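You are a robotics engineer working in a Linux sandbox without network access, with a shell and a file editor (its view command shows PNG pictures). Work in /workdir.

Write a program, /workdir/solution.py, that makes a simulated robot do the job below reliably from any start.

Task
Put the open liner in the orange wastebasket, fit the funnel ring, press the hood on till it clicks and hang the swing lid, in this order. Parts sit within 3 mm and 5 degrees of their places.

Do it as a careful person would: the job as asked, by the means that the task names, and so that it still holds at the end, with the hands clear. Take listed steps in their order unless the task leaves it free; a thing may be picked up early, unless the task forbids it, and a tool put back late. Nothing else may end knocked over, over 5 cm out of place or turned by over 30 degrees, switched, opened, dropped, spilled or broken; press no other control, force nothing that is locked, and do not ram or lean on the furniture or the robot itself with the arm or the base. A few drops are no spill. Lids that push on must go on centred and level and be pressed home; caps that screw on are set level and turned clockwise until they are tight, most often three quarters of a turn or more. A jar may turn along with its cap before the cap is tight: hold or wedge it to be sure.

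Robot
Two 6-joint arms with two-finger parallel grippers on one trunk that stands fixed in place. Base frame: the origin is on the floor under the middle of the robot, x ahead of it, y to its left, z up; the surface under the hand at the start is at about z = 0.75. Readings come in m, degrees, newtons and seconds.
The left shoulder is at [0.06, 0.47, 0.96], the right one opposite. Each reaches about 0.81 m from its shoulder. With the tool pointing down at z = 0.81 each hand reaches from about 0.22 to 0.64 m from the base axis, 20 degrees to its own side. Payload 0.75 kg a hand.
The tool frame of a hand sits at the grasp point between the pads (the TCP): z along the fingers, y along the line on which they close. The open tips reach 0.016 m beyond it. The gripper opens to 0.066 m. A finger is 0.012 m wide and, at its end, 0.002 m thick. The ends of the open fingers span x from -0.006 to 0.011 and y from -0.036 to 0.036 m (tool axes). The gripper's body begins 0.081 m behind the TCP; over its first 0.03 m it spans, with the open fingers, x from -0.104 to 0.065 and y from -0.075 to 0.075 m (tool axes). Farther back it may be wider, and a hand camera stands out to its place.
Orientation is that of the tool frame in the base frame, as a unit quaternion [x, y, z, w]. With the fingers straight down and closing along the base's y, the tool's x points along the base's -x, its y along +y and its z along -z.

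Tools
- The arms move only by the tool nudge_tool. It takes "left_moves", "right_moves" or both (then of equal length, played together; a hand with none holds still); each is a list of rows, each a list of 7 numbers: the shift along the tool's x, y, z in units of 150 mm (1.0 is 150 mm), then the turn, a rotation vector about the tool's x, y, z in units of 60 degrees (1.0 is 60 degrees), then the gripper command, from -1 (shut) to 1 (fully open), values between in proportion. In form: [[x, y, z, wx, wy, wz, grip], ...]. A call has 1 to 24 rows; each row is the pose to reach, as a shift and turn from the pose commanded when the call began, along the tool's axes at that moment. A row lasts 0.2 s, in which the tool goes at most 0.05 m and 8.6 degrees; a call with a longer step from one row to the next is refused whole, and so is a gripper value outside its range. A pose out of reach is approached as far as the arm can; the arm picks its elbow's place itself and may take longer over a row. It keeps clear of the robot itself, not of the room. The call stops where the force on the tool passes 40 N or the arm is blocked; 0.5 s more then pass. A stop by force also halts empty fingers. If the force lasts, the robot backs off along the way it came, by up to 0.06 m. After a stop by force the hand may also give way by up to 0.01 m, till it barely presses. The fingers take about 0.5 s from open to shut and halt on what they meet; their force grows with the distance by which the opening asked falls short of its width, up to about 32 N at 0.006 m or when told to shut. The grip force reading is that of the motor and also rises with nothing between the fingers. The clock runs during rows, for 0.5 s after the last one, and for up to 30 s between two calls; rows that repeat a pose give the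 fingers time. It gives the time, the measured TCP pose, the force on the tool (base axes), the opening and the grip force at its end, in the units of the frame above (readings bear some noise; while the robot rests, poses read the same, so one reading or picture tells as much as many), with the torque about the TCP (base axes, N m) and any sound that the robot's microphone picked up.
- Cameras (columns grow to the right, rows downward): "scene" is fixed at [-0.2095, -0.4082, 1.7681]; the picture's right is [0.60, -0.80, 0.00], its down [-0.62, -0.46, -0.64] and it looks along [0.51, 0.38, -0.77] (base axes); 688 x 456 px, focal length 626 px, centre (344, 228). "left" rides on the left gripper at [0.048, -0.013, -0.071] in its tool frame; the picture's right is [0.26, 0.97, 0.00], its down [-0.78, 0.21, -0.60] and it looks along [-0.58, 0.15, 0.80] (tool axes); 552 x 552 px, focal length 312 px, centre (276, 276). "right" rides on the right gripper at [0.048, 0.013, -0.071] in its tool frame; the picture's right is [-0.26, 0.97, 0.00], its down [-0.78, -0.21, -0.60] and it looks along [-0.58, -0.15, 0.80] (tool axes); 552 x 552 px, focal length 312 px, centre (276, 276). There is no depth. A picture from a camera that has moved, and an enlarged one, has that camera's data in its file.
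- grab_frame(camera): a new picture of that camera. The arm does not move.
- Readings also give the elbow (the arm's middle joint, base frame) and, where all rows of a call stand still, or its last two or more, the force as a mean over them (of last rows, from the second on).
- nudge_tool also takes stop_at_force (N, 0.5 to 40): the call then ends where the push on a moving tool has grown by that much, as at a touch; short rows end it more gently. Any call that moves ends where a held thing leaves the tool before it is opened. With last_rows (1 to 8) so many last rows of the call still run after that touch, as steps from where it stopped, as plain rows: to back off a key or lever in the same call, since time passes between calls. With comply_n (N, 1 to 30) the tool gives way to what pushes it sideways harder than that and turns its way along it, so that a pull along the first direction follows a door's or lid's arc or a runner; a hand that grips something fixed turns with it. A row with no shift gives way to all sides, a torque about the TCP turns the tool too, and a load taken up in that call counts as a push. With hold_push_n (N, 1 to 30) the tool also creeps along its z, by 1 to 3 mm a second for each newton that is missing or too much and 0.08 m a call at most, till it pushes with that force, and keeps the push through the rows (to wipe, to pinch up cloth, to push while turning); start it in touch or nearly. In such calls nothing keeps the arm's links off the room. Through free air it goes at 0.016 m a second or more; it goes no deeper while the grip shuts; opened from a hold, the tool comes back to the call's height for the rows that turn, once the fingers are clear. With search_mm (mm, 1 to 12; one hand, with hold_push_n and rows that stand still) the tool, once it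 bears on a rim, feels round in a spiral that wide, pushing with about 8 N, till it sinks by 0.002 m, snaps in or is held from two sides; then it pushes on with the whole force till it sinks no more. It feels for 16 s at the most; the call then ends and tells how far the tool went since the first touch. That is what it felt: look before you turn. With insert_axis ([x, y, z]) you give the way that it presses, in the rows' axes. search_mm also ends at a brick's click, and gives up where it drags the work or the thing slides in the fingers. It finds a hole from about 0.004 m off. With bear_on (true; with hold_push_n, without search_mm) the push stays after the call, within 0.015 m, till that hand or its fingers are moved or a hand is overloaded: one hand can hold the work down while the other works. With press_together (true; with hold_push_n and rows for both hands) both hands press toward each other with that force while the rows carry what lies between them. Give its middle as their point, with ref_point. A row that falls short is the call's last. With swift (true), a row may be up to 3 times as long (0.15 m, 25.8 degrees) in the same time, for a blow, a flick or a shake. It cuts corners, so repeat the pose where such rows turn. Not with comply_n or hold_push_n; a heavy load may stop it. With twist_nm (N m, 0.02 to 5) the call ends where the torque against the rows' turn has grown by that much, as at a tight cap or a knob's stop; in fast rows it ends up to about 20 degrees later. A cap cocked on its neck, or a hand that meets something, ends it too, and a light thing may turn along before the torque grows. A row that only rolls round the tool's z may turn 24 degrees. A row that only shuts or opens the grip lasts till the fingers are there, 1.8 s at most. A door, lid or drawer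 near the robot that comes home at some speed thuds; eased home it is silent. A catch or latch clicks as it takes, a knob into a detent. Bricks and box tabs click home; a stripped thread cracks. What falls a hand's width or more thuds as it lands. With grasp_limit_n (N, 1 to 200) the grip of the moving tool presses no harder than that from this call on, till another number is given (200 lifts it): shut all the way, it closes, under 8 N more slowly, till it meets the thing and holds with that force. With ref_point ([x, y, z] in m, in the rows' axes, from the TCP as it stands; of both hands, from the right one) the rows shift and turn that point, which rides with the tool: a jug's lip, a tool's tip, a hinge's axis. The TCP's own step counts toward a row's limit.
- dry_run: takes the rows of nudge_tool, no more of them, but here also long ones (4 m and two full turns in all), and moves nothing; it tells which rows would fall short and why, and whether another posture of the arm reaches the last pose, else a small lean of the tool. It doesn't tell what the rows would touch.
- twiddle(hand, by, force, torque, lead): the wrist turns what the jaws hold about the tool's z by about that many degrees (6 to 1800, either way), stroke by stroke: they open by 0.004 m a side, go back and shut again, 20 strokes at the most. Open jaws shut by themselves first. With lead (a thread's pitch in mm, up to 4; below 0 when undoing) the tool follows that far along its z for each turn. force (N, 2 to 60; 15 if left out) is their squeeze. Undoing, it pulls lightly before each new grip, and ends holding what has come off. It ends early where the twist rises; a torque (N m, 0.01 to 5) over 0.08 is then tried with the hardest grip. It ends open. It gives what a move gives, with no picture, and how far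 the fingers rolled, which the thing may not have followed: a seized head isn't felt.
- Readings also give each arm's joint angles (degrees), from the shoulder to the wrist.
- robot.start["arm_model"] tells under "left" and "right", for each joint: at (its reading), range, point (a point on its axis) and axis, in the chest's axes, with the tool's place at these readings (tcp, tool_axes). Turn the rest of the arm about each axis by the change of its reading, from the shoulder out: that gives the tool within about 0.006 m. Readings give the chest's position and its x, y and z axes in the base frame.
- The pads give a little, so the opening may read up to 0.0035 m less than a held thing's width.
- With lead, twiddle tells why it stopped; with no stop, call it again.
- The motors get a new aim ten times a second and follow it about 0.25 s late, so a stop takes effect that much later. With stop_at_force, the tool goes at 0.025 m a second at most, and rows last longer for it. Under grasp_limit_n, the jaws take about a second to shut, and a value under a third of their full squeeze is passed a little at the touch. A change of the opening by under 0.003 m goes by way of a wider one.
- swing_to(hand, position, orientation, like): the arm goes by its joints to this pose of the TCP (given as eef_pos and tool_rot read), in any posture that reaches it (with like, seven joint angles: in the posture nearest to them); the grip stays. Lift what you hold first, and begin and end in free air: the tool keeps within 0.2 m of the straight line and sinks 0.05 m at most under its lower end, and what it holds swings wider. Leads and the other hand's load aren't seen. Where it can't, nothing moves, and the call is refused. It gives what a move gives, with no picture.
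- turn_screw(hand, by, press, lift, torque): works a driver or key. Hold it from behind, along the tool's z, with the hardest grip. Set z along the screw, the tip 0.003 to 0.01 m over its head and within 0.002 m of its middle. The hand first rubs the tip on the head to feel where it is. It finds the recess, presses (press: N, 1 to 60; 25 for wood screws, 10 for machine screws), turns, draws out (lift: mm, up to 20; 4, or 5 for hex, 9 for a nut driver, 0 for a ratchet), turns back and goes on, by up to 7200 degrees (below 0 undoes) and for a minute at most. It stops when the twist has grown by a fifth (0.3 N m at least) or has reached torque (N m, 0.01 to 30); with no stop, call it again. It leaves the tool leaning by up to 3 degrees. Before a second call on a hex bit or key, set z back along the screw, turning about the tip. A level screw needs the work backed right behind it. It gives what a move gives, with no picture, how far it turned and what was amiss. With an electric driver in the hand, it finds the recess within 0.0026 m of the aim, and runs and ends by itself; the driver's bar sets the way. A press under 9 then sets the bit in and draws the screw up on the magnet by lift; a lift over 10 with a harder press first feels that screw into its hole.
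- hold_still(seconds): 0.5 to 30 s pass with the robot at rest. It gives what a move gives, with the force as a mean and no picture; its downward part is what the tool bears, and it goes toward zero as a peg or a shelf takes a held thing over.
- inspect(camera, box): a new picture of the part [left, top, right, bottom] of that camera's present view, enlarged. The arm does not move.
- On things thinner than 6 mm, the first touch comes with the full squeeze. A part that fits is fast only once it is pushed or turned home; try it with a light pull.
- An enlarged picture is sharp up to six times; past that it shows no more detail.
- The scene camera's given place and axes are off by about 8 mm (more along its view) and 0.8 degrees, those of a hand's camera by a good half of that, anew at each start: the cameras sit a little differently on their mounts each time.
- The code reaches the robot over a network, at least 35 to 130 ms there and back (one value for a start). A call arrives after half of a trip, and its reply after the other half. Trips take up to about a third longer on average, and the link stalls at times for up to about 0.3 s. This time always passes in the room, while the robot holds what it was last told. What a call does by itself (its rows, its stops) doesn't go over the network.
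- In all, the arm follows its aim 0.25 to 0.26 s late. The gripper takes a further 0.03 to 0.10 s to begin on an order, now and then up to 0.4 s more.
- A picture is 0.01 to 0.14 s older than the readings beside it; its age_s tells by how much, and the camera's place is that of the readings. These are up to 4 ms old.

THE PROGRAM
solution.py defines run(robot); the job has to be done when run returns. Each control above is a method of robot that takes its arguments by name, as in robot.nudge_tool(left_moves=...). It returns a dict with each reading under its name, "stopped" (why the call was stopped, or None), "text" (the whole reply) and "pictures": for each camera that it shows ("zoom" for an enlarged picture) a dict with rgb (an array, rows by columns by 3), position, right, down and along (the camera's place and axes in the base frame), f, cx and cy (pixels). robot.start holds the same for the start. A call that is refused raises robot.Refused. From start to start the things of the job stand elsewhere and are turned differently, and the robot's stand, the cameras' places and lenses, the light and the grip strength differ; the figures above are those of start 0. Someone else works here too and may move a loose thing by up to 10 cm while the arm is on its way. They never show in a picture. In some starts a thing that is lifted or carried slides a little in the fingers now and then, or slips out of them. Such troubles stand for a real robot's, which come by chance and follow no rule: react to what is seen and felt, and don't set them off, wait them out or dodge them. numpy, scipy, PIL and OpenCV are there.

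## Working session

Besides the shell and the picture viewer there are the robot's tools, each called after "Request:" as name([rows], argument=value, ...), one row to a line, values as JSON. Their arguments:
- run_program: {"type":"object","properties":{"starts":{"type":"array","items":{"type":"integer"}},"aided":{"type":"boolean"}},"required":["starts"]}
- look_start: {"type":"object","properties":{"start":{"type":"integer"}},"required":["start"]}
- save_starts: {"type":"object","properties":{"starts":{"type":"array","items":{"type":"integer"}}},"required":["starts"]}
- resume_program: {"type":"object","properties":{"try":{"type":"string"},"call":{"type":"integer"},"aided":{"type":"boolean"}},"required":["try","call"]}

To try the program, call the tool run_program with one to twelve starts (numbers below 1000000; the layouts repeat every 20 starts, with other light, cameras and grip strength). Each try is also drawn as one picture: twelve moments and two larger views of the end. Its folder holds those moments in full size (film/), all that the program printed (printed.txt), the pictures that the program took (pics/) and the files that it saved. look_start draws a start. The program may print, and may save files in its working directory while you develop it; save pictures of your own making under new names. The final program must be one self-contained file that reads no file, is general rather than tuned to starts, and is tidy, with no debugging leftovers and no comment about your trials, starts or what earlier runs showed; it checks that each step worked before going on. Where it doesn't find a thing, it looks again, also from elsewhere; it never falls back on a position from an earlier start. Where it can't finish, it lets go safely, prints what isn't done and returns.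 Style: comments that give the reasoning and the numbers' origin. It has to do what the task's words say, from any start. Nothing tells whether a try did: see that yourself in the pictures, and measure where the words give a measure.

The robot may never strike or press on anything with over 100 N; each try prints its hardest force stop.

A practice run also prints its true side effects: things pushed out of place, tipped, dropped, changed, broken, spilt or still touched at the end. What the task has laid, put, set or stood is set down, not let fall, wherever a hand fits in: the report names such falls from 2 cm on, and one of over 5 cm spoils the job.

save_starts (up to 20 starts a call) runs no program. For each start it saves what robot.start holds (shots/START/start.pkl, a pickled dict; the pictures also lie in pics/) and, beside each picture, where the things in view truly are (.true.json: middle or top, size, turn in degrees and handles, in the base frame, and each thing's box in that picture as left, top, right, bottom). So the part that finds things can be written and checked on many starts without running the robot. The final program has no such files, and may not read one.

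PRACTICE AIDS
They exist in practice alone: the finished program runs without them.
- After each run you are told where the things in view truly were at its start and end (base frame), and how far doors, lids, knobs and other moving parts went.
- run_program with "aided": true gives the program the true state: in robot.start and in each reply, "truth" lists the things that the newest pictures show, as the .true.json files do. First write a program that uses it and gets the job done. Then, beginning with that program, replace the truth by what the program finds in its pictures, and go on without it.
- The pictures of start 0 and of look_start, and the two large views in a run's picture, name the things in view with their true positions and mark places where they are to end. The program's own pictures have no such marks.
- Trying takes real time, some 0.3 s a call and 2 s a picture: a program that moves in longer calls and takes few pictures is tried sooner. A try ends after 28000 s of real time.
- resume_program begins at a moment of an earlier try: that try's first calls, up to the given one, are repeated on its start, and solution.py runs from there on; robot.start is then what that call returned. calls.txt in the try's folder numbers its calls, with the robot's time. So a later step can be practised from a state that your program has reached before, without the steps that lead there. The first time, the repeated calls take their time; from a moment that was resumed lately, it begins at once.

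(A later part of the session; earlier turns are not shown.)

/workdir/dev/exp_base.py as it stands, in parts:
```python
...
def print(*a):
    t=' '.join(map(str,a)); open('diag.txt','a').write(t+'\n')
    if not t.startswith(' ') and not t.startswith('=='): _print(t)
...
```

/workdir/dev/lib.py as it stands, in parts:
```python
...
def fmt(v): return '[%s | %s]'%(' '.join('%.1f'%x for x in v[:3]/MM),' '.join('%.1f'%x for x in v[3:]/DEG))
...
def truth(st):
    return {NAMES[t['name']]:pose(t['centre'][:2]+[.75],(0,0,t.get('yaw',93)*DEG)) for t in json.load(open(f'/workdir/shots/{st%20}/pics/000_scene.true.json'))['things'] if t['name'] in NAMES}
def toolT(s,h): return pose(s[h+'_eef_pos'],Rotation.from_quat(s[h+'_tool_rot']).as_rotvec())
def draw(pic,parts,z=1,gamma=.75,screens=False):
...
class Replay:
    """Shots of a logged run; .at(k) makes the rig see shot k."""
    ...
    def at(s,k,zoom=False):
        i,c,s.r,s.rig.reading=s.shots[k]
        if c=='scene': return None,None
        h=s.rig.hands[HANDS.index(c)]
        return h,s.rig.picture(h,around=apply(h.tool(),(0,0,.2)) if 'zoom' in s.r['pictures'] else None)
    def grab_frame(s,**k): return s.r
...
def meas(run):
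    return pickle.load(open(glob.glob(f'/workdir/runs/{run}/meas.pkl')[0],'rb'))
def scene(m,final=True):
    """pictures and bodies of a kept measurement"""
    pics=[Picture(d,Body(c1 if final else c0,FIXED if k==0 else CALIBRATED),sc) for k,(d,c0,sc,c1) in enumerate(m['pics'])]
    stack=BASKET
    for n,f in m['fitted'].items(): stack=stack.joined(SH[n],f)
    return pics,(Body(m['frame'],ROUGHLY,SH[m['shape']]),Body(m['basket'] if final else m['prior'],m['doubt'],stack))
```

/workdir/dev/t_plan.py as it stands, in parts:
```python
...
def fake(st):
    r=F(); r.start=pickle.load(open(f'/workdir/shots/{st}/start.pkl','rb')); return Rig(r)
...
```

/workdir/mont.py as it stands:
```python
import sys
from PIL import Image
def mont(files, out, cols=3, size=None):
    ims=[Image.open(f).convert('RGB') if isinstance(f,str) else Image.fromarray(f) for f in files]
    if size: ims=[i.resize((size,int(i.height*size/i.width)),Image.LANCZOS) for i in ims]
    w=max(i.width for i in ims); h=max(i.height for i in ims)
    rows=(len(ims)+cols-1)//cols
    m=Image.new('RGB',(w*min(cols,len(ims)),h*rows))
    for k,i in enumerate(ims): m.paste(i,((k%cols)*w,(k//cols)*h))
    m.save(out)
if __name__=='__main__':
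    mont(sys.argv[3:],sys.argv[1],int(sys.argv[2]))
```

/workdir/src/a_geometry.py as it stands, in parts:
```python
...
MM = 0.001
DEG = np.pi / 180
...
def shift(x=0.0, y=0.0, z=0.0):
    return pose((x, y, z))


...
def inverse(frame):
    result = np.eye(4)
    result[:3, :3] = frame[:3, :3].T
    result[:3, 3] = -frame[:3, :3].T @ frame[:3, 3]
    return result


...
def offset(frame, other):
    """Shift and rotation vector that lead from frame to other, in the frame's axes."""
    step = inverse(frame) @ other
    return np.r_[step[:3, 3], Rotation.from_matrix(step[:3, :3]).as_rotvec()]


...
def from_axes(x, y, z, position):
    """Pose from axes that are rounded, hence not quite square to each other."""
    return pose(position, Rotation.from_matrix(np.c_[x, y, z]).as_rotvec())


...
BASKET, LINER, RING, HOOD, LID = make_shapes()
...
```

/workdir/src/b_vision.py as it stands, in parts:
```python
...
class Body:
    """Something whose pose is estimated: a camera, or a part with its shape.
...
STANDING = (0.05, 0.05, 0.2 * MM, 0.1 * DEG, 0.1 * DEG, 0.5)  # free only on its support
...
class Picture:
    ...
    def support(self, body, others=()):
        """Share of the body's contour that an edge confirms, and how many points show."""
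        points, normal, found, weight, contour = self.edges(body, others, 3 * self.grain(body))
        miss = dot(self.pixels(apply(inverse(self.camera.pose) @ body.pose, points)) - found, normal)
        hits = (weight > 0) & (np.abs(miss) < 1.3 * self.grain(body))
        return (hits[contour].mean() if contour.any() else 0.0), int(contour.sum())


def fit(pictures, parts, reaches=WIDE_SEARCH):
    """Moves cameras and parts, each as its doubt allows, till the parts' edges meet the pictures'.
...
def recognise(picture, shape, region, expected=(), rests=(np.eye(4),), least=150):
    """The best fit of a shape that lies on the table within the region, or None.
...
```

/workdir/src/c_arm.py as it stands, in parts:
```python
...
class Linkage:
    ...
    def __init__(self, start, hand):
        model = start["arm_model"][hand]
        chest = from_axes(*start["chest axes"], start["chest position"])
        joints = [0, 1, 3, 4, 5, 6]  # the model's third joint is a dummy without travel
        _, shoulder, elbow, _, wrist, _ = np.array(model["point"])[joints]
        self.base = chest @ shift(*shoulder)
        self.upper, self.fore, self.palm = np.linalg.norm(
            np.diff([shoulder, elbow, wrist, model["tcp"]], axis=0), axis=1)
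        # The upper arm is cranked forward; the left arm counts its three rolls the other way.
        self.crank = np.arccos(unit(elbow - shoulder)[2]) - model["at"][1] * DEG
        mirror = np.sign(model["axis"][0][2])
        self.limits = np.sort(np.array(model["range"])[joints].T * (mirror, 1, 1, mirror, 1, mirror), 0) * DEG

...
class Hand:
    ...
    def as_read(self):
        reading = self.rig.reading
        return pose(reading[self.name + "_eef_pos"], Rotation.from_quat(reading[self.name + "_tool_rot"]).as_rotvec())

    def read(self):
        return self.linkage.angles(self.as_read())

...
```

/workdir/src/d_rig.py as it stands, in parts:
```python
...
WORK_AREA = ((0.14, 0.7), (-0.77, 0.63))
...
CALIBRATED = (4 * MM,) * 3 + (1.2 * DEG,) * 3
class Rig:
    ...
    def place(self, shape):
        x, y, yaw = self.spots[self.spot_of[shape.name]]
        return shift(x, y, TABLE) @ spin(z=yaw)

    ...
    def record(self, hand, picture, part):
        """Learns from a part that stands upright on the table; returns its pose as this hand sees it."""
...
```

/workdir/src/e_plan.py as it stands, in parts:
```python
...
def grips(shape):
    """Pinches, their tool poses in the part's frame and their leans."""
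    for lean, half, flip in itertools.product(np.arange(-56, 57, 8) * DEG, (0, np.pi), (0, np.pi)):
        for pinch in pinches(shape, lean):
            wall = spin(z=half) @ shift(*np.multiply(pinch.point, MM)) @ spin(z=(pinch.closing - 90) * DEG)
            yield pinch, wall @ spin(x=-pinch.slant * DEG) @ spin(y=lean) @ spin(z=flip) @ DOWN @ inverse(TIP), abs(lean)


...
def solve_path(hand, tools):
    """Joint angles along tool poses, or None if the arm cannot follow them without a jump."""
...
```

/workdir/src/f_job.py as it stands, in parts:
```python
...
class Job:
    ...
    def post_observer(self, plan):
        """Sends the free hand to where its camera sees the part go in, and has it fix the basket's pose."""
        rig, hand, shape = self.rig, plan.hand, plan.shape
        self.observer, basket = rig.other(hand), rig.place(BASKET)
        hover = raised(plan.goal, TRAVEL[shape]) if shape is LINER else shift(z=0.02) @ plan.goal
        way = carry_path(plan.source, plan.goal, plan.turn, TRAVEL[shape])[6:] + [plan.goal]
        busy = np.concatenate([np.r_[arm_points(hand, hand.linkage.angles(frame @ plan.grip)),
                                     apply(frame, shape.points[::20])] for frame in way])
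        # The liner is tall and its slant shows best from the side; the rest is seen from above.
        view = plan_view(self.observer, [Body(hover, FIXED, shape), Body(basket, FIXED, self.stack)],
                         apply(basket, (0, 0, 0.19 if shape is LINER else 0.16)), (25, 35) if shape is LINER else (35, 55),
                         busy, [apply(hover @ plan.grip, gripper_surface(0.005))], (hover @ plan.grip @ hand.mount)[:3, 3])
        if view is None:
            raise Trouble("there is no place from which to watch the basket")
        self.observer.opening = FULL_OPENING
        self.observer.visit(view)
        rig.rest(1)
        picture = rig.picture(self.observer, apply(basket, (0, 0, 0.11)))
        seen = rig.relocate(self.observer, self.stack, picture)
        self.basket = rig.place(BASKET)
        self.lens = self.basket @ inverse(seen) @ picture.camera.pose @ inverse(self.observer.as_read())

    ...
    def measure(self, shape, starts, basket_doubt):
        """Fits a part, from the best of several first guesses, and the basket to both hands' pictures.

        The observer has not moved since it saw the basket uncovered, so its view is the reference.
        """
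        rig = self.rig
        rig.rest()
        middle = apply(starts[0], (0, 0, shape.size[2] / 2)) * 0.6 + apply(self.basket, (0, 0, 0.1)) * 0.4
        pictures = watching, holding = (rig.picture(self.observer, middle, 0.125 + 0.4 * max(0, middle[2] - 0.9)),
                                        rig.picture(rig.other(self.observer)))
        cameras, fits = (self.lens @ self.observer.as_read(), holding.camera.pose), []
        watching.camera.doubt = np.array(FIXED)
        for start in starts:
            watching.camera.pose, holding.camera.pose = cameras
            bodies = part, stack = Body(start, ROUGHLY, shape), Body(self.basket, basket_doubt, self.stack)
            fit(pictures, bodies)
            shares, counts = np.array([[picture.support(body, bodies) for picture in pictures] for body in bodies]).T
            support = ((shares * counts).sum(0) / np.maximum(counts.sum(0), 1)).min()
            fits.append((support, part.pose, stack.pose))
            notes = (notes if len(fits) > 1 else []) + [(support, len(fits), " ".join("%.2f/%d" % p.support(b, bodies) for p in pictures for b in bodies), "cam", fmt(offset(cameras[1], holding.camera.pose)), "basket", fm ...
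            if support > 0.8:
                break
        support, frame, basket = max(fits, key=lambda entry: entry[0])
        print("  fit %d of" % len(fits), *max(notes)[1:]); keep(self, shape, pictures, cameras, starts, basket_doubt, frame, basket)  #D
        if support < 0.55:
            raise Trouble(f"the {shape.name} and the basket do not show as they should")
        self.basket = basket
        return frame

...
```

Request:
run_program(starts=[0,7,9,12], aided=true)

```text
start 0: the program ran to its end; ended at 83 s after 37 calls; force stops 0; side effects: bin liner is still touched; picture: runs/017_start0/film.png
truly, at the start (base frame, m): open liner middle [0.32, 0.205, 0.808]; desk bin top [0.395, 0.02, 0.754], turned -90.0 degrees; funnel ring middle [0.328, -0.165, 0.762], turned 64.0 degrees; swing lid middle [0.278, 0.473, 0.772], turned -10.0 degrees; basket hood middle [0.351, -0.373, 0.778], turned -87.0 degrees; orange wastebasket middle [0.395, 0.02, 0.825], turned -90.0 degrees; paper cup middle [0.62, 0.12, 0.806], turned -90.0 degrees; spare bin bag middle [0.562, 0.276, 0.757]
truly, at the end (base frame, m): open liner middle [0.385, 0.022, 0.98]; funnel ring middle [0.328, -0.165, 0.762], turned 64.0 degrees; swing lid middle [0.278, 0.473, 0.772], turned -10.0 degrees; basket hood middle [0.351, -0.373, 0.778], turned -87.0 degrees; orange wastebasket middle [0.395, 0.02, 0.825], turned -90.0 degrees; paper cup middle [0.62, 0.12, 0.806], turned -90.0 degrees; spare bin bag middle [0.562, 0.276, 0.757]
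TROUBLE the liner and the basket do not show as they should
cpu 33

start 7: the program ran to its end; ended at 88 s after 37 calls; force stops 0; side effects: bin liner is still touched; picture: runs/017_start7/film.png
truly, at the start (base frame, m): open liner middle [0.42, 0.055, 0.808]; desk bin top [0.389, -0.097, 0.754], turned -88.0 degrees; funnel ring middle [0.519, -0.335, 0.762], turned 138.0 degrees; swing lid middle [0.371, 0.269, 0.772], turned -91.0 degrees; basket hood middle [0.489, -0.608, 0.778], turned 20.0 degrees; orange wastebasket middle [0.389, -0.097, 0.825], turned -88.0 degrees; spare bin bag middle [0.662, 0.126, 0.757]; sponge middle [0.7, -0.49, 0.766]; paper cup middle [0.72, -0.03, 0.806], turned -90.0 degrees; basket leaflet middle [0.558, 0.413, 0.857], turned -79.0 degrees
truly, at the end (base frame, m): open liner middle [0.384, -0.094, 0.983]; funnel ring middle [0.519, -0.335, 0.762], turned 138.0 degrees; swing lid middle [0.371, 0.269, 0.772], turned -91.0 degrees; basket hood middle [0.489, -0.608, 0.778], turned 20.0 degrees; orange wastebasket middle [0.389, -0.097, 0.825], turned -88.0 degrees
TROUBLE the liner and the basket do not show as they should
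cpu 33

start 9: the program ran to its end; ended at 98 s after 41 calls; force stops 0; side effects: bin liner is still touched; picture: runs/017_start9/film.png
truly, at the start (base frame, m): open liner middle [0.37, 0.205, 0.808]; desk bin top [0.419, 0.024, 0.754], turned -14.0 degrees; funnel ring middle [0.42, -0.158, 0.762], turned 89.0 degrees; swing lid middle [0.352, 0.397, 0.772], turned 107.0 degrees; basket hood middle [0.442, -0.411, 0.778], turned 9.0 degrees; orange wastebasket middle [0.419, 0.024, 0.825], turned -14.0 degrees; paper cup middle [0.67, 0.12, 0.806], turned -90.0 degrees; spare bin bag middle [0.612, 0.276, 0.757]
truly, at the end (base frame, m): open liner middle [0.416, 0.02, 0.969]; funnel ring middle [0.42, -0.158, 0.762], turned 89.0 degrees; swing lid middle [0.352, 0.397, 0.772], turned 107.0 degrees; basket hood middle [0.442, -0.411, 0.778], turned 9.0 degrees; orange wastebasket middle [0.419, 0.024, 0.825], turned -14.0 degrees; paper cup middle [0.67, 0.12, 0.806], turned -90.0 degrees; spare bin bag middle [0.612, 0.276, 0.757]
TROUBLE the liner and the basket do not show as they should
cpu 36

start 12: the program ran to its end; ended at 102 s after 45 calls; force stops 0; side effects: bin liner is still touched; picture: runs/017_start12/film.png
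truly, at the start (base frame, m): open liner middle [0.37, 0.105, 0.808]; desk bin top [0.341, -0.09, 0.754], turned 11.0 degrees; funnel ring middle [0.42, -0.305, 0.762], turned 24.0 degrees; swing lid middle [0.314, 0.299, 0.772], turned -21.0 degrees; basket hood middle [0.406, -0.535, 0.778], turned 146.0 degrees; orange wastebasket middle [0.341, -0.09, 0.825], turned 11.0 degrees; paper cup middle [0.67, 0.02, 0.806], turned -90.0 degrees; spare bin bag middle [0.612, 0.176, 0.757]
truly, at the end (base frame, m): open liner middle [0.325, -0.097, 0.973]; funnel ring middle [0.42, -0.305, 0.762], turned 24.0 degrees; swing lid middle [0.314, 0.299, 0.772], turned -21.0 degrees; basket hood middle [0.406, -0.535, 0.778], turned 146.0 degrees; orange wastebasket middle [0.341, -0.09, 0.825], turned 11.0 degrees
TROUBLE the liner and the basket do not show as they should
cpu 34
```

```bash
cd /workdir; for s in 0 7 9 12; do echo "--- $s"; grep -A30 '^== liner' runs/017_start$s/diag.txt | cut -c1-180; done; cat > dev/see.py <<'E'
from lib import *
ims=[]
for a in sys.argv[1:]:
    run,k=a.split(':'); m=meas(run)[int(k)]
    pics,bodies=scene(m)
    ims+=[draw(p,bodies) for p in pics]
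mont(ims,'/workdir/v/see.png',4 if len(ims)>4 else 2,size=None if len(ims)<=4 else 480)
E
cd dev; python3 see.py 017_start0:0 017_start7:0 017_start9:-1 017_start12:-1
```

```text
--- 0
== liner ['l 45,46/0 l 8 t  -4 c1'] 49.8
  relocate 0.90/269 [-5.3 -0.9 -0.0 | -0.0 -0.0 0.2]
  seen right wastebasket 2 [-1.5 -0.3 -2.1 | -0.0 -0.3 0.2]
  relocate 1.00/74 [3.4 2.6 0.0 | -0.0 -0.0 -1.4]
  seen left liner 0 [2.5 -0.8 2.1 | -1.0 -0.3 -0.8]
  confirm 1.00/59 [-0.5 0.3 1.4 | -0.1 -0.1 -0.1]
  confirm 1.00/26 [0.8 1.0 0.3 | -0.1 0.1 0.1]
  landed [1.5 -1.7 0.1 | -0.6 -0.3 0.0]
  width 0.0015 31.8
  fit 11 of 8 0.86/277 0.51/188 1.00/25 0.00/0 cam [-2.4 4.4 0.0 | -1.3 -0.1 -0.2] basket [0.2 -0.2 0.0 | 0.0 0.0 -0.0]
TROUBLE the liner and the basket do not show as they should
cpu 33
--- 7
== liner ['l -48,46/0 l56 t  -1 c7'] 51.6
  relocate 0.80/281 [-1.8 -0.1 -0.0 | -0.0 -0.0 -0.4]
  relocate 0.72/284 [3.5 0.3 -0.0 | -0.0 -0.0 0.1]
  relocate 0.80/281 [-1.9 -0.1 -0.0 | -0.0 -0.0 -0.4]
  relocate 0.70/279 [-4.2 5.3 0.0 | -0.0 -0.0 -1.4]
  relocate 0.77/282 [-1.1 -5.6 -0.0 | -0.0 -0.0 0.2]
  seen right wastebasket 1 [1.9 -1.1 0.2 | -0.7 -0.9 -0.4]
  relocate 1.00/125 [-2.7 -4.4 0.0 | 0.0 -0.0 0.1]
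  seen left liner 2 [0.0 -0.7 5.7 | 0.0 -0.3 0.0]
  confirm 1.00/77 [0.8 0.1 -0.1 | -0.1 0.2 0.1]
  confirm 1.00/54 [0.1 0.1 -0.1 | 0.1 0.1 0.0]
  landed [0.3 0.0 0.5 | -0.2 0.2 0.4]
  width 0.0015 24.7
  fit 11 of 5 0.74/194 0.23/183 0.37/27 0.00/0 cam [0.5 -1.1 -0.2 | 0.3 0.0 0.2] basket [0.2 -0.3 0.0 | 0.0 0.0 -0.0]
TROUBLE the liner and the basket do not show as they should
cpu 33
--- 9
== liner ['l -45,46/0 l 8 t-107 c2'] 53.1
  relocate 0.97/270 [-3.1 7.6 -0.0 | -0.0 0.0 -0.9]
  seen right wastebasket 1 [-1.7 1.1 0.1 | -0.6 -0.0 -0.5]
  relocate 0.99/170 [-1.6 11.6 -0.0 | -0.0 -0.0 0.5]
  seen left liner 2 [0.8 -5.8 -0.8 | -3.6 -0.5 0.2]
  confirm 0.53/135 [-1.7 1.5 2.2 | 1.2 -0.1 0.2]
  confirm 0.97/134 [-3.7 8.2 4.4 | 4.1 1.6 0.1]
  confirm 0.97/110 [-1.1 0.4 -0.4 | 0.1 0.1 -0.1]
  confirm 0.96/107 [-0.5 0.2 -0.1 | 0.4 -0.2 -0.2]
  landed [1.6 -0.9 1.4 | -0.1 -0.0 -0.1]
  width 0.0016 32.8
  fit 11 of 4 0.87/261 0.41/192 0.67/86 0.88/41 cam [0.5 -0.7 1.9 | 0.3 0.2 0.6] basket [0.1 -0.3 0.0 | 0.0 0.0 -0.0]
TROUBLE the liner and the basket do not show as they should
cpu 36
--- 12
== liner ['l 60,-21/0 l32 t -83 c13'] 48.6
  relocate 0.96/272 [1.2 -2.5 -0.0 | 0.0 -0.0 -0.4]
  seen right wastebasket 1 [0.6 -0.0 -0.8 | 0.4 0.0 -0.2]
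  relocate 0.88/258 [3.1 -2.1 0.0 | 0.0 -0.0 1.7]
  seen left liner 2 [3.5 -0.7 1.3 | -0.2 -0.5 1.1]
  confirm 0.91/178 [-1.5 1.1 2.0 | -0.1 0.5 -0.4]
  confirm 0.78/126 [5.4 0.6 0.9 | -0.4 0.7 0.1]
  confirm 0.66/131 [7.6 -0.6 2.0 | -1.2 -2.2 4.9]
  confirm 0.78/133 [-2.0 -0.1 0.4 | 0.2 -0.1 -0.1]
  confirm 0.84/134 [-3.3 0.5 1.2 | 0.0 -1.6 1.3]
  landed [-0.1 0.1 -0.1 | -0.1 0.1 0.1]
  width 0.0017 24.0
  fit 11 of 3 0.37/281 0.30/195 0.43/79 0.94/16 cam [5.9 4.0 1.8 | -0.8 0.6 1.3] basket [0.4 -0.0 0.0 | 0.0 0.1 -0.0]
TROUBLE the liner and the basket do not show as they should
cpu 34
```

View /workdir/v/see.png

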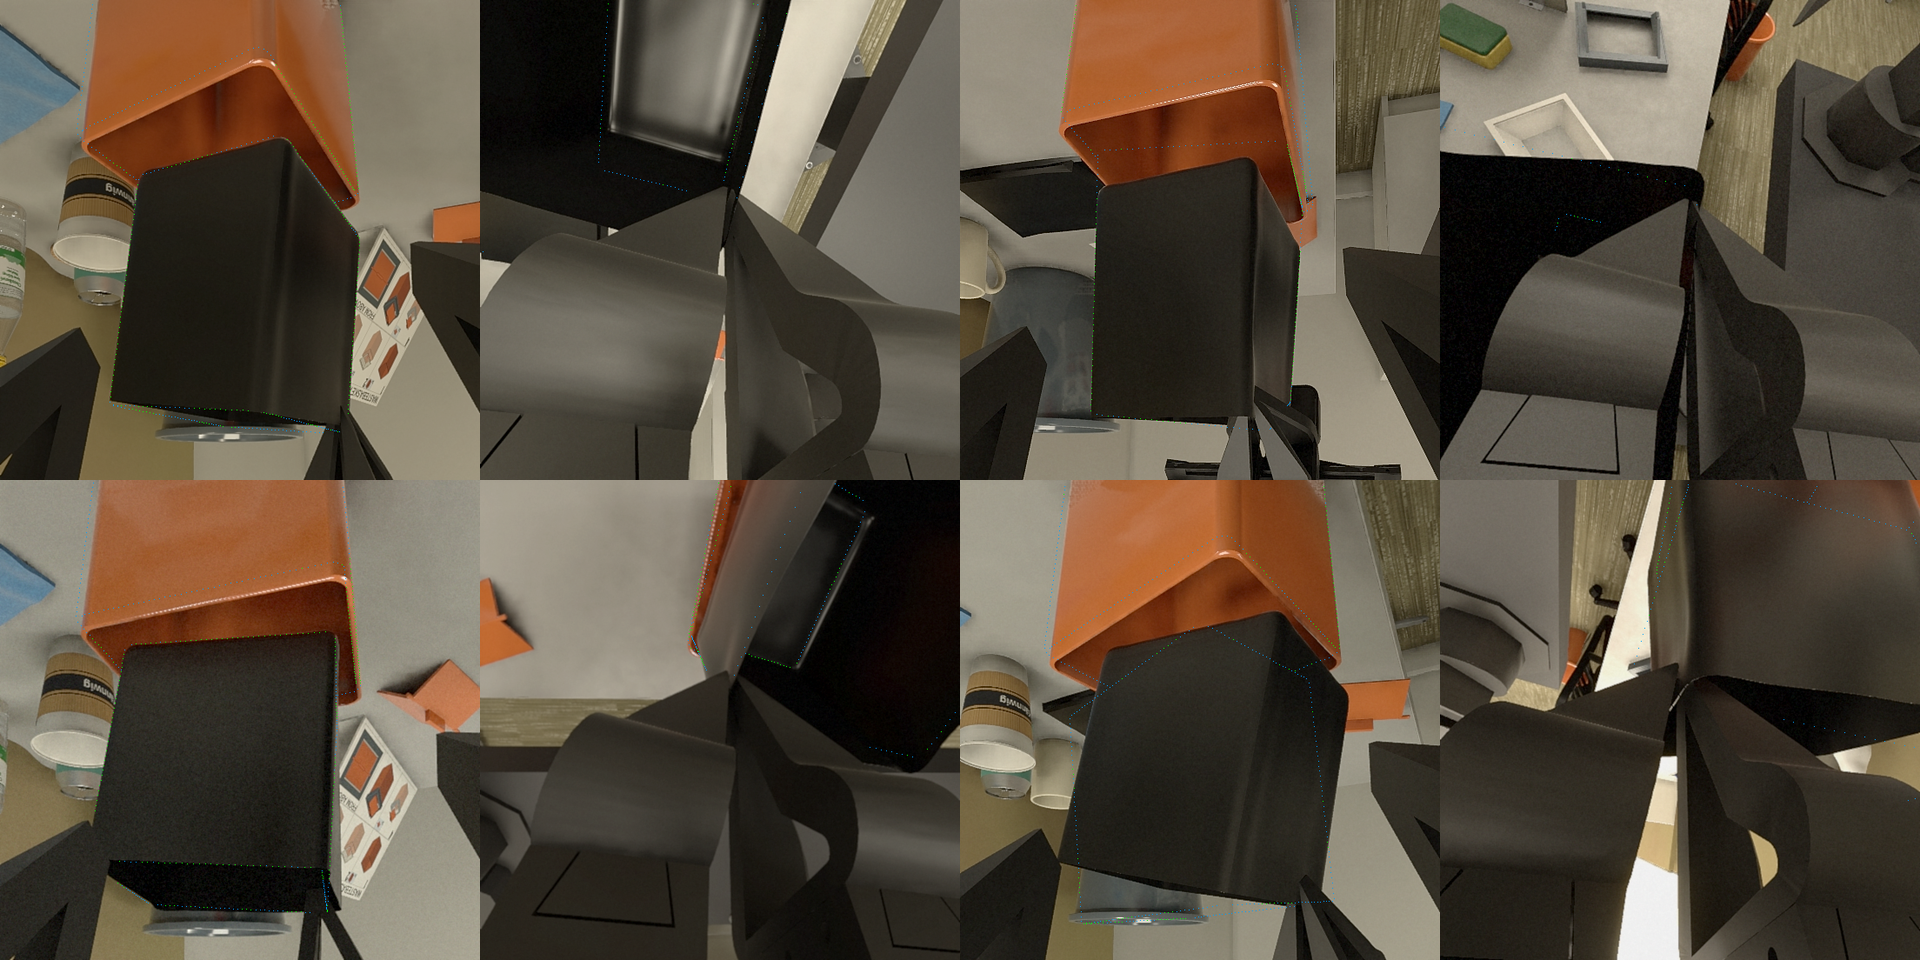

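```bash
cd /workdir/dev; cat > t_still.py <<'E'
from lib import *
for run in sys.argv[1:]:
    R=Replay(run); Z=[(i,c,r,rd) for i,c,r,rd in R.shots if 'zoom' in r['pictures']]
    print(run)
    for i,c,r,rd in Z[:3]:
        p=r['pictures']['zoom']; T=toolT(rd,c); C=from_axes(p['right'],p['down'],p['along'],p['position'])
        print(i,c,p['rgb'].shape,p['f'],p['cx'],p['cy'],[kw for n,kw,_ in R.log[i:i+1]],fmt(offset(toolT(Z[0][3],c),T)),fmt(offset(T,C)))
    a,b=(z[2]['pictures']['zoom'] for z in Z[:2])
    s=b['f']/a['f']; M=np.array([[s,0,b['cx']-.5-s*(a['cx']-.5)],[0,s,b['cy']-.5-s*(a['cy']-.5)]])
    w=cv2.warpAffine(a['rgb'],M,b['rgb'].shape[1::-1])
    g=[cv2.cvtColor(x,cv2.COLOR_RGB2GRAY) for x in (w,b['rgb'])]
    o=cv2.ORB_create(1500); k=[o.detectAndCompute(x,None) for x in g]
    m=cv2.BFMatcher(cv2.NORM_HAMMING,True).match(k[0][1],k[1][1]); d=np.array([np.subtract(k[1][0][x.trainIdx].pt,k[0][0][x.queryIdx].pt) for x in m]); d=d[np.abs(d).max(1)<12]
    print('shift px',np.median(d,0),len(d))
E
python3 t_still.py 017_start0 017_start7 017_start9 017_start12
```

```text
017_start0
20 right (552, 552, 3) 652.7 269.7 577.1 [{'camera': 'right', 'box': [147, 0, 411, 264]}] [0.0 0.0 0.0 | 0.0 0.0 0.0] [48.1 13.2 -70.5 | -25.6 -33.3 100.9]
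36 right (552, 552, 3) 563.1 272.4 469.0 [{'camera': 'right', 'box': [125, 16, 431, 322]}] [1.7 1.8 1.4 | -0.2 0.3 0.0] [47.9 13.0 -70.3 | -25.7 -33.3 100.8]
shift px [-2.87997437  4.32000732] 225
017_start7
20 right (552, 552, 3) 657.7 265.5 581.5 [{'camera': 'right', 'box': [150, 0, 412, 262]}] [0.0 0.0 0.0 | 0.0 0.0 0.0] [49.3 12.5 -71.4 | -25.8 -33.3 100.8]
36 right (552, 552, 3) 566.8 277.8 450.3 [{'camera': 'right', 'box': [123, 28, 427, 332]}] [0.9 1.6 1.8 | -0.4 -0.0 0.1] [49.2 12.7 -71.1 | -25.7 -33.4 100.8]
shift px [-4.  2.] 85
017_start9
20 right (552, 552, 3) 652.7 273.9 577.1 [{'camera': 'right', 'box': [145, 0, 409, 264]}] [0.0 0.0 0.0 | 0.0 0.0 0.0] [48.9 12.7 -71.2 | -25.7 -33.4 100.9]
40 right (552, 552, 3) 570.6 281.5 480.7 [{'camera': 'right', 'box': [122, 13, 424, 315]}] [2.2 1.9 2.5 | -0.1 0.3 -0.3] [48.5 12.7 -71.1 | -25.7 -33.3 100.8]
shift px [-2.  6.] 190
017_start12
20 right (552, 552, 3) 652.7 269.7 577.1 [{'camera': 'right', 'box': [147, 0, 411, 264]}] [0.0 0.0 0.0 | 0.0 0.0 0.0] [49.0 12.0 -70.9 | -25.7 -33.3 100.9]
44 right (552, 552, 3) 566.8 268.7 468.5 [{'camera': 'right', 'box': [128, 18, 432, 322]}] [2.2 1.2 1.7 | -0.3 0.2 -0.1] [49.0 12.1 -71.0 | -25.6 -33.4 100.8]
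shift px [-2.3999939  6.       ] 116
```

```bash
cd /workdir/dev; cat > t_still2.py <<'E'
from lib import *
for run in sys.argv[1:]:
    R=Replay(run); Z=[(i,c,r,rd) for i,c,r,rd in R.shots if 'zoom' in r['pictures']]
    a,b=(z[2]['pictures']['zoom'] for z in Z[:2]); c=Z[0][1]
    C=[from_axes(p['right'],p['down'],p['along'],p['position']) for p in (a,b)]
    P=np.array([0,-.05,.35,1]); Q=inverse(C[1])@C[0]@P
    print(run,'predicted',b['f']*(Q[:2]/Q[2]-P[:2]/P[2]))
    last=None
    for i,(n,kw,r) in enumerate(R.log):
        if i>=Z[0][0]-2 and 'left_eef_pos' in r and run==sys.argv[1]:
            print(i,n,list(kw)[:1],r['time_s'],fmt(offset(toolT(Z[0][3],c),toolT(r,c))),r[c+'_joint angles'],r[c+'_contact_force'])
E
python3 t_still2.py 017_start0 017_start7 017_start9 017_start12
```

```text
017_start0 predicted [-3.68443876  5.92676103]
18 nudge_tool ['right_moves'] 56.5 [-0.4 -0.5 -1.3 | 0.1 0.0 0.1] [49.8, -20.7, 0.0, 121.2, 11.9, 35.6, -34.4] [1.6, 0.3, 2.9]
19 hold_still ['seconds'] 58.1 [0.0 0.0 0.0 | 0.0 0.0 0.0] [49.9, -20.6, 0.0, 121.4, 11.9, 35.3, -34.4] [0.4, -0.1, 2.1]
21 nudge_tool ['left_moves'] 61.5 [0.6 0.4 0.2 | -0.1 0.1 0.1] [49.9, -20.5, 0.0, 121.4, 11.9, 35.3, -34.5] [-0.7, 0.4, 1.5]
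22 nudge_tool ['left_moves'] 64.3 [0.9 0.6 0.4 | -0.1 0.2 0.0] [50.0, -20.5, 0.0, 121.5, 11.9, 35.3, -34.5] [-0.6, -0.4, 1.6]
24 nudge_tool ['left_moves'] 66.4 [1.1 0.7 0.6 | -0.2 0.2 0.0] [50.0, -20.5, 0.0, 121.5, 11.9, 35.3, -34.5] [-0.6, -0.6, 1.0]
26 nudge_tool ['left_moves'] 67.7 [1.3 0.8 0.7 | -0.2 0.2 0.0] [50.0, -20.5, 0.0, 121.5, 11.9, 35.3, -34.5] [-0.5, -0.2, 1.8]
27 nudge_tool ['left_moves'] 70.0 [1.3 1.0 0.8 | -0.2 0.2 0.0] [50.0, -20.5, 0.0, 121.5, 11.9, 35.3, -34.5] [-0.5, -0.6, 2.3]
28 nudge_tool ['left_moves'] 72.4 [1.4 1.2 0.9 | -0.2 0.2 0.0] [50.0, -20.5, 0.0, 121.6, 11.9, 35.3, -34.5] [-1.0, -0.1, 0.9]
30 nudge_tool ['left_moves'] 74.3 [1.5 1.3 1.0 | -0.2 0.2 0.0] [50.0, -20.5, 0.0, 121.6, 11.9, 35.3, -34.5] [-0.5, -0.9, 1.1]
31 nudge_tool ['left_moves'] 76.0 [1.5 1.4 1.1 | -0.2 0.3 -0.0] [50.0, -20.5, 0.0, 121.6, 11.9, 35.3, -34.5] [-0.8, -1.1, 1.4]
32 nudge_tool ['left_moves'] 78.6 [1.6 1.5 1.2 | -0.2 0.3 0.0] [50.0, -20.5, 0.0, 121.6, 12.0, 35.3, -34.5] [-0.1, -1.8, 1.1]
33 nudge_tool ['left_moves'] 81.4 [1.6 1.8 1.3 | -0.2 0.3 0.0] [50.1, -20.4, 0.0, 121.6, 12.0, 35.3, -34.5] [-0.8, -1.2, 0.7]
34 nudge_tool ['left_moves'] 82.2 [1.6 1.8 1.3 | -0.2 0.3 0.0] [50.1, -20.4, 0.0, 121.6, 12.0, 35.3, -34.5] [-0.5, -1.7, 0.9]
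35 hold_still ['seconds'] 83.3 [1.7 1.8 1.4 | -0.2 0.3 0.0] [50.1, -20.4, 0.0, 121.6, 12.0, 35.3, -34.5] [0.2, -0.8, 1.0]
017_start7 predicted [-4.01459447  4.09416767]
017_start9 predicted [-3.07354197  8.30789233]
017_start12 predicted [-2.28527032  7.71220573]
```

```bash
cd /workdir/dev; cat t_plan.py | head -30; cat > t_lean.py <<'E'
from t_plan import *
for st in range(20):
    rig=fake(st); T=truth(st); out=[]
    if st==0: L=rig.left.linkage; print(L.upper,L.fore,L.palm,L.crank/DEG,(L.limits/DEG).round())
    for hand in rig.hands:
        res=[]
        for need,fr in (('goal',[T[BASKET]@shift(z=.004),T[BASKET]@shift(z=.175)]),('src',[T[LINER],T[LINER]@shift(z=.175)])):
            ok=[lean for pinch,grip,lean in grips(LINER) if (p:=solve_path(hand,[f@grip for f in fr])) is not None and p[:,2].min()>hand.linkage.crank+22*DEG]
            res.append('%s %2.0f'%(need,min(ok,default=99*DEG)/DEG))
        out.append(hand.name[0]+': '+' '.join(res))
    print('%2d'%st,T[BASKET][:2,3],T[LINER][:2,3],' | '.join(out))
E
python3 t_lean.py
```

```text
from lib import *
import time
class F: pass
def fake(st):
    r=F(); r.start=pickle.load(open(f'/workdir/shots/{st}/start.pkl','rb')); return Rig(r)
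def desc(p):
    if p is None: return 'NONE'
    W=spin(z=(p.pinch.closing-90)*DEG)[:3,0]
    return '%s %d,%d/%d l%2.0f t%4.0f c%.0f'%(p.hand.name[0],*p.pinch.point[:2],p.pinch.slant,np.arcsin(abs(p.grip[:3,2]@W))/DEG,p.turn/DEG,p.cost)
if __name__=='__main__':
  for st in range(20):
    rig=fake(st); T=truth(st); out=[]; t=time.time()
    for k,sh in enumerate((LINER,RING,HOOD,LID)):
        obst=[(o,T[o]) for o in (BASKET,)+(LINER,RING,HOOD,LID)[k+1:]]
        out.append('%-28s'%desc(plan_transfer(rig.hands,sh,T[sh],T[BASKET]@shift(z=SEAT[sh]),obst)))
    print('%2d'%st,*out,'%.1fs'%(time.time()-t))
0.3058728330532151 0.30003834754910913 0.19974230898835632 11.223869102414682 [[-175. -104.    2. -175. -105. -175.]
 [ 175.   70.  178.  175.  126.  175.]]
 0 [0.395 0.02 ] [0.32  0.205] l: goal  0 src  0 | r: goal  8 src 48
 1 [0.398 0.026] [0.37  0.205] l: goal  0 src  0 | r: goal 16 src 56
 2 [ 0.445 -0.03 ] [0.37  0.155] l: goal 24 src  0 | r: goal  8 src 40
 3 [ 0.484 -0.098] [0.47  0.055] l: goal 48 src  0 | r: goal  0 src 32
 4 [ 0.433 -0.065] [0.37  0.105] l: goal 24 src  0 | r: goal  0 src 24
 5 [ 0.463 -0.069] [0.42  0.105] l: goal 32 src  0 | r: goal  8 src 32
 6 [0.572 0.012] [0.47  0.205] l: goal 32 src  0 | r: goal 40 src 99
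 7 [ 0.389 -0.097] [0.42  0.055] l: goal 24 src  0 | r: goal  0 src 24
 8 [0.416 0.029] [0.32  0.205] l: goal  0 src  0 | r: goal 16 src 48
 9 [0.419 0.024] [0.37  0.205] l: goal  0 src  0 | r: goal 16 src 56
10 [ 0.377 -0.003] [0.37  0.155] l: goal  0 src  0 | r: goal  8 src 40
11 [0.397 0.046] [0.42  0.205] l: goal  0 src  0 | r: goal 16 src 99
12 [ 0.341 -0.09 ] [0.37  0.105] l: goal 24 src  0 | r: goal  0 src 24
13 [ 0.404 -0.097] [0.37  0.055] l: goal 32 src  0 | r: goal  0 src 16
14 [0.451 0.008] [0.42  0.205] l: goal 16 src  0 | r: goal 16 src 99
15 [ 0.4 -0.1] [0.37  0.105] l: goal 32 src  0 | r: goal  0 src 24
16 [0.32  0.033] [0.32  0.205] l: goal  0 src  0 | r: goal  0 src 48
17 [0.502 0.048] [0.42  0.205] l: goal 16 src  0 | r: goal 32 src 99
18 [ 0.494 -0.045] [0.42  0.105] l: goal 32 src  0 | r: goal 16 src 32
19 [ 0.344 -0.057] [0.32  0.105] l: goal  8 src  0 | r: goal  0 src 16
```

View /workdir/start0/pics/000_scene.png

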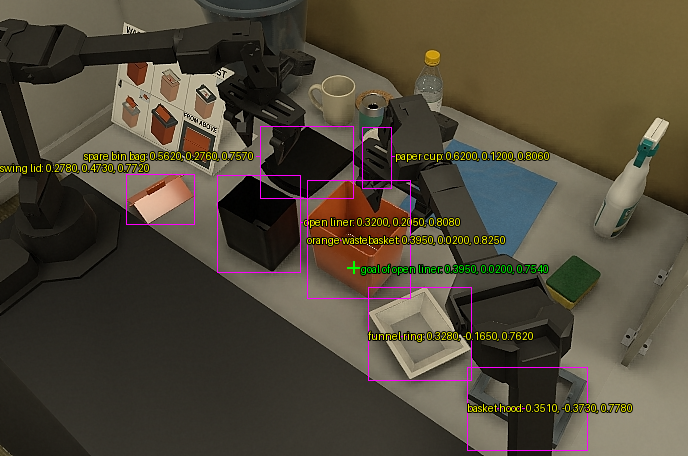

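```bash
cd /workdir; python3 - <<'E'
p='src/f_job.py'; s=open(p).read()
s=s.replace("picture.camera.pose @ inverse(self.observer.as_read())","picture.camera.pose @ inverse(self.observer.as_read() @ self.observer.mount)")
s=s.replace("(self.lens @ self.observer.as_read(), holding.camera.pose)","(self.lens @ self.observer.as_read() @ self.observer.mount, holding.camera.pose)")
open(p,'w').write(s)
E
cd dev; cat > t_reloc.py <<'E'
from lib import *
ims=[]
for run in ('017_start9','017_start0','017_start12','017_start7'):
    R=Replay(run); rig=R.rig; st=int(run.split('start')[1]); T=truth(st)
    for k in range(6):
        h,pic=R.at(k)
        for shape in ([BASKET,LINER,LID] if h is rig.left else [BASKET,RING,HOOD]):
            part=recognise(pic,shape,WORK_AREA)
            if part:
                import io,contextlib
                with contextlib.redirect_stdout(io.StringIO()): rig.record(h,pic,part)
    print(run,{s.name[-5:]:((rig.place(s)-T[s])[:2,3]/MM).round(1) for s in T if s.name in rig.spot_of},(rig.left.error/DEG).round(1),(rig.right.error/DEG).round(1))
    h,pic=R.at(7); cam=pic.camera.pose
    ims.append(draw(pic,[Body(rig.place(LINER),STANDING,LINER)],gamma=.5))
    for doubt in (CALIBRATED,(3*MM,)*3+(.4*DEG,)*3):
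        pic.camera.pose=cam; pic.camera.doubt=np.array(doubt); part=Body(rig.place(LINER),STANDING,LINER); fit([pic],[part])
        print(pic.support(part),fmt(offset(rig.place(LINER),part.pose)),fmt(offset(cam,pic.camera.pose)))
        ims.append(draw(pic,[part],gamma=.5))
mont(ims[:6],'/workdir/v/see.png',3)
E
python3 t_reloc.py
```

```text
017_start9 {'liner': array([-5.2,  4.2]), ' ring': array([-5.1,  0.4]), 'g lid': array([-9. ,  4.2]), 'hood': array([-4. ,  1.6]), 'asket': array([-3.3,  3.5])} [-0.3  0.  -0.9  3.5  3.6 -0.5] [ 0.2 -0.5  0.8 -1.   0.4  0.7]
(np.float64(0.9823529411764705), 170) [-2.2 11.7 -0.0 | -0.0 -0.0 0.4] [-0.0 2.0 -3.9 | 0.4 -3.2 -1.7]
(np.float64(0.7514792899408284), 169) [-0.1 0.3 0.0 | -0.0 -0.0 0.4] [-0.1 -0.8 1.5 | -0.1 -0.3 -0.1]
017_start0 {'liner': array([ 3. , -4.7]), ' ring': array([1.8, 1.9]), 'g lid': array([-1.5,  2. ]), 'hood': array([1.6, 1.8]), 'asket': array([0.8, 2.5])} [ 0.4 -0.1 -0.8 -0.4  0.7  1.1] [-0.1 -1.   1.4  0.8 -2.   2. ]
(np.float64(1.0), 74) [3.2 -0.1 0.0 | -0.0 -0.0 -1.6] [-0.1 -1.3 2.5 | 0.3 0.4 0.2]
(np.float64(1.0), 74) [4.0 -1.4 0.0 | 0.0 -0.0 -1.5] [-0.1 -1.3 2.4 | 0.2 -0.0 0.0]
017_start12 {'liner': array([7.5, 3.9]), ' ring': array([ 3.7, -3.5]), 'g lid': array([2.5, 3.3]), 'hood': array([ 1.3, -3.3]), 'asket': array([ 7. , -3.1])} [-0.2 -0.5 -0.2  3.   0.   0. ] [ 0.1  0.1  0.1 -2.2 -0.9 -4.1]
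(np.float64(0.8875968992248062), 258) [3.2 -2.2 0.0 | 0.0 -0.0 1.7] [0.0 -0.2 0.1 | 0.1 -0.3 -0.7]
(np.float64(0.9455252918287937), 257) [4.4 -1.1 0.0 | 0.0 -0.0 1.0] [0.2 -1.6 0.7 | 0.0 -0.0 -0.1]
017_start7 {'liner': array([-2.9, -4.2]), ' ring': array([-0.6, -5. ]), 'g lid': array([-1.3, -4.3]), 'hood': array([-3.7, -2. ]), 'asket': array([-1.3, -6.7])} [ 1.1  0.  -1.4 -3.3  2.2 -0.2] [ 0.3 -0.9  0.8 -2.1 -1.5  0.6]
(np.float64(1.0), 123) [-3.3 -3.3 0.0 | -0.0 -0.0 0.3] [-1.8 2.6 7.4 | -0.3 0.5 -0.3]
(np.float64(1.0), 125) [-3.6 -4.9 0.0 | 0.0 -0.0 0.1] [-1.8 2.8 7.9 | -0.2 -0.0 -0.0]
```

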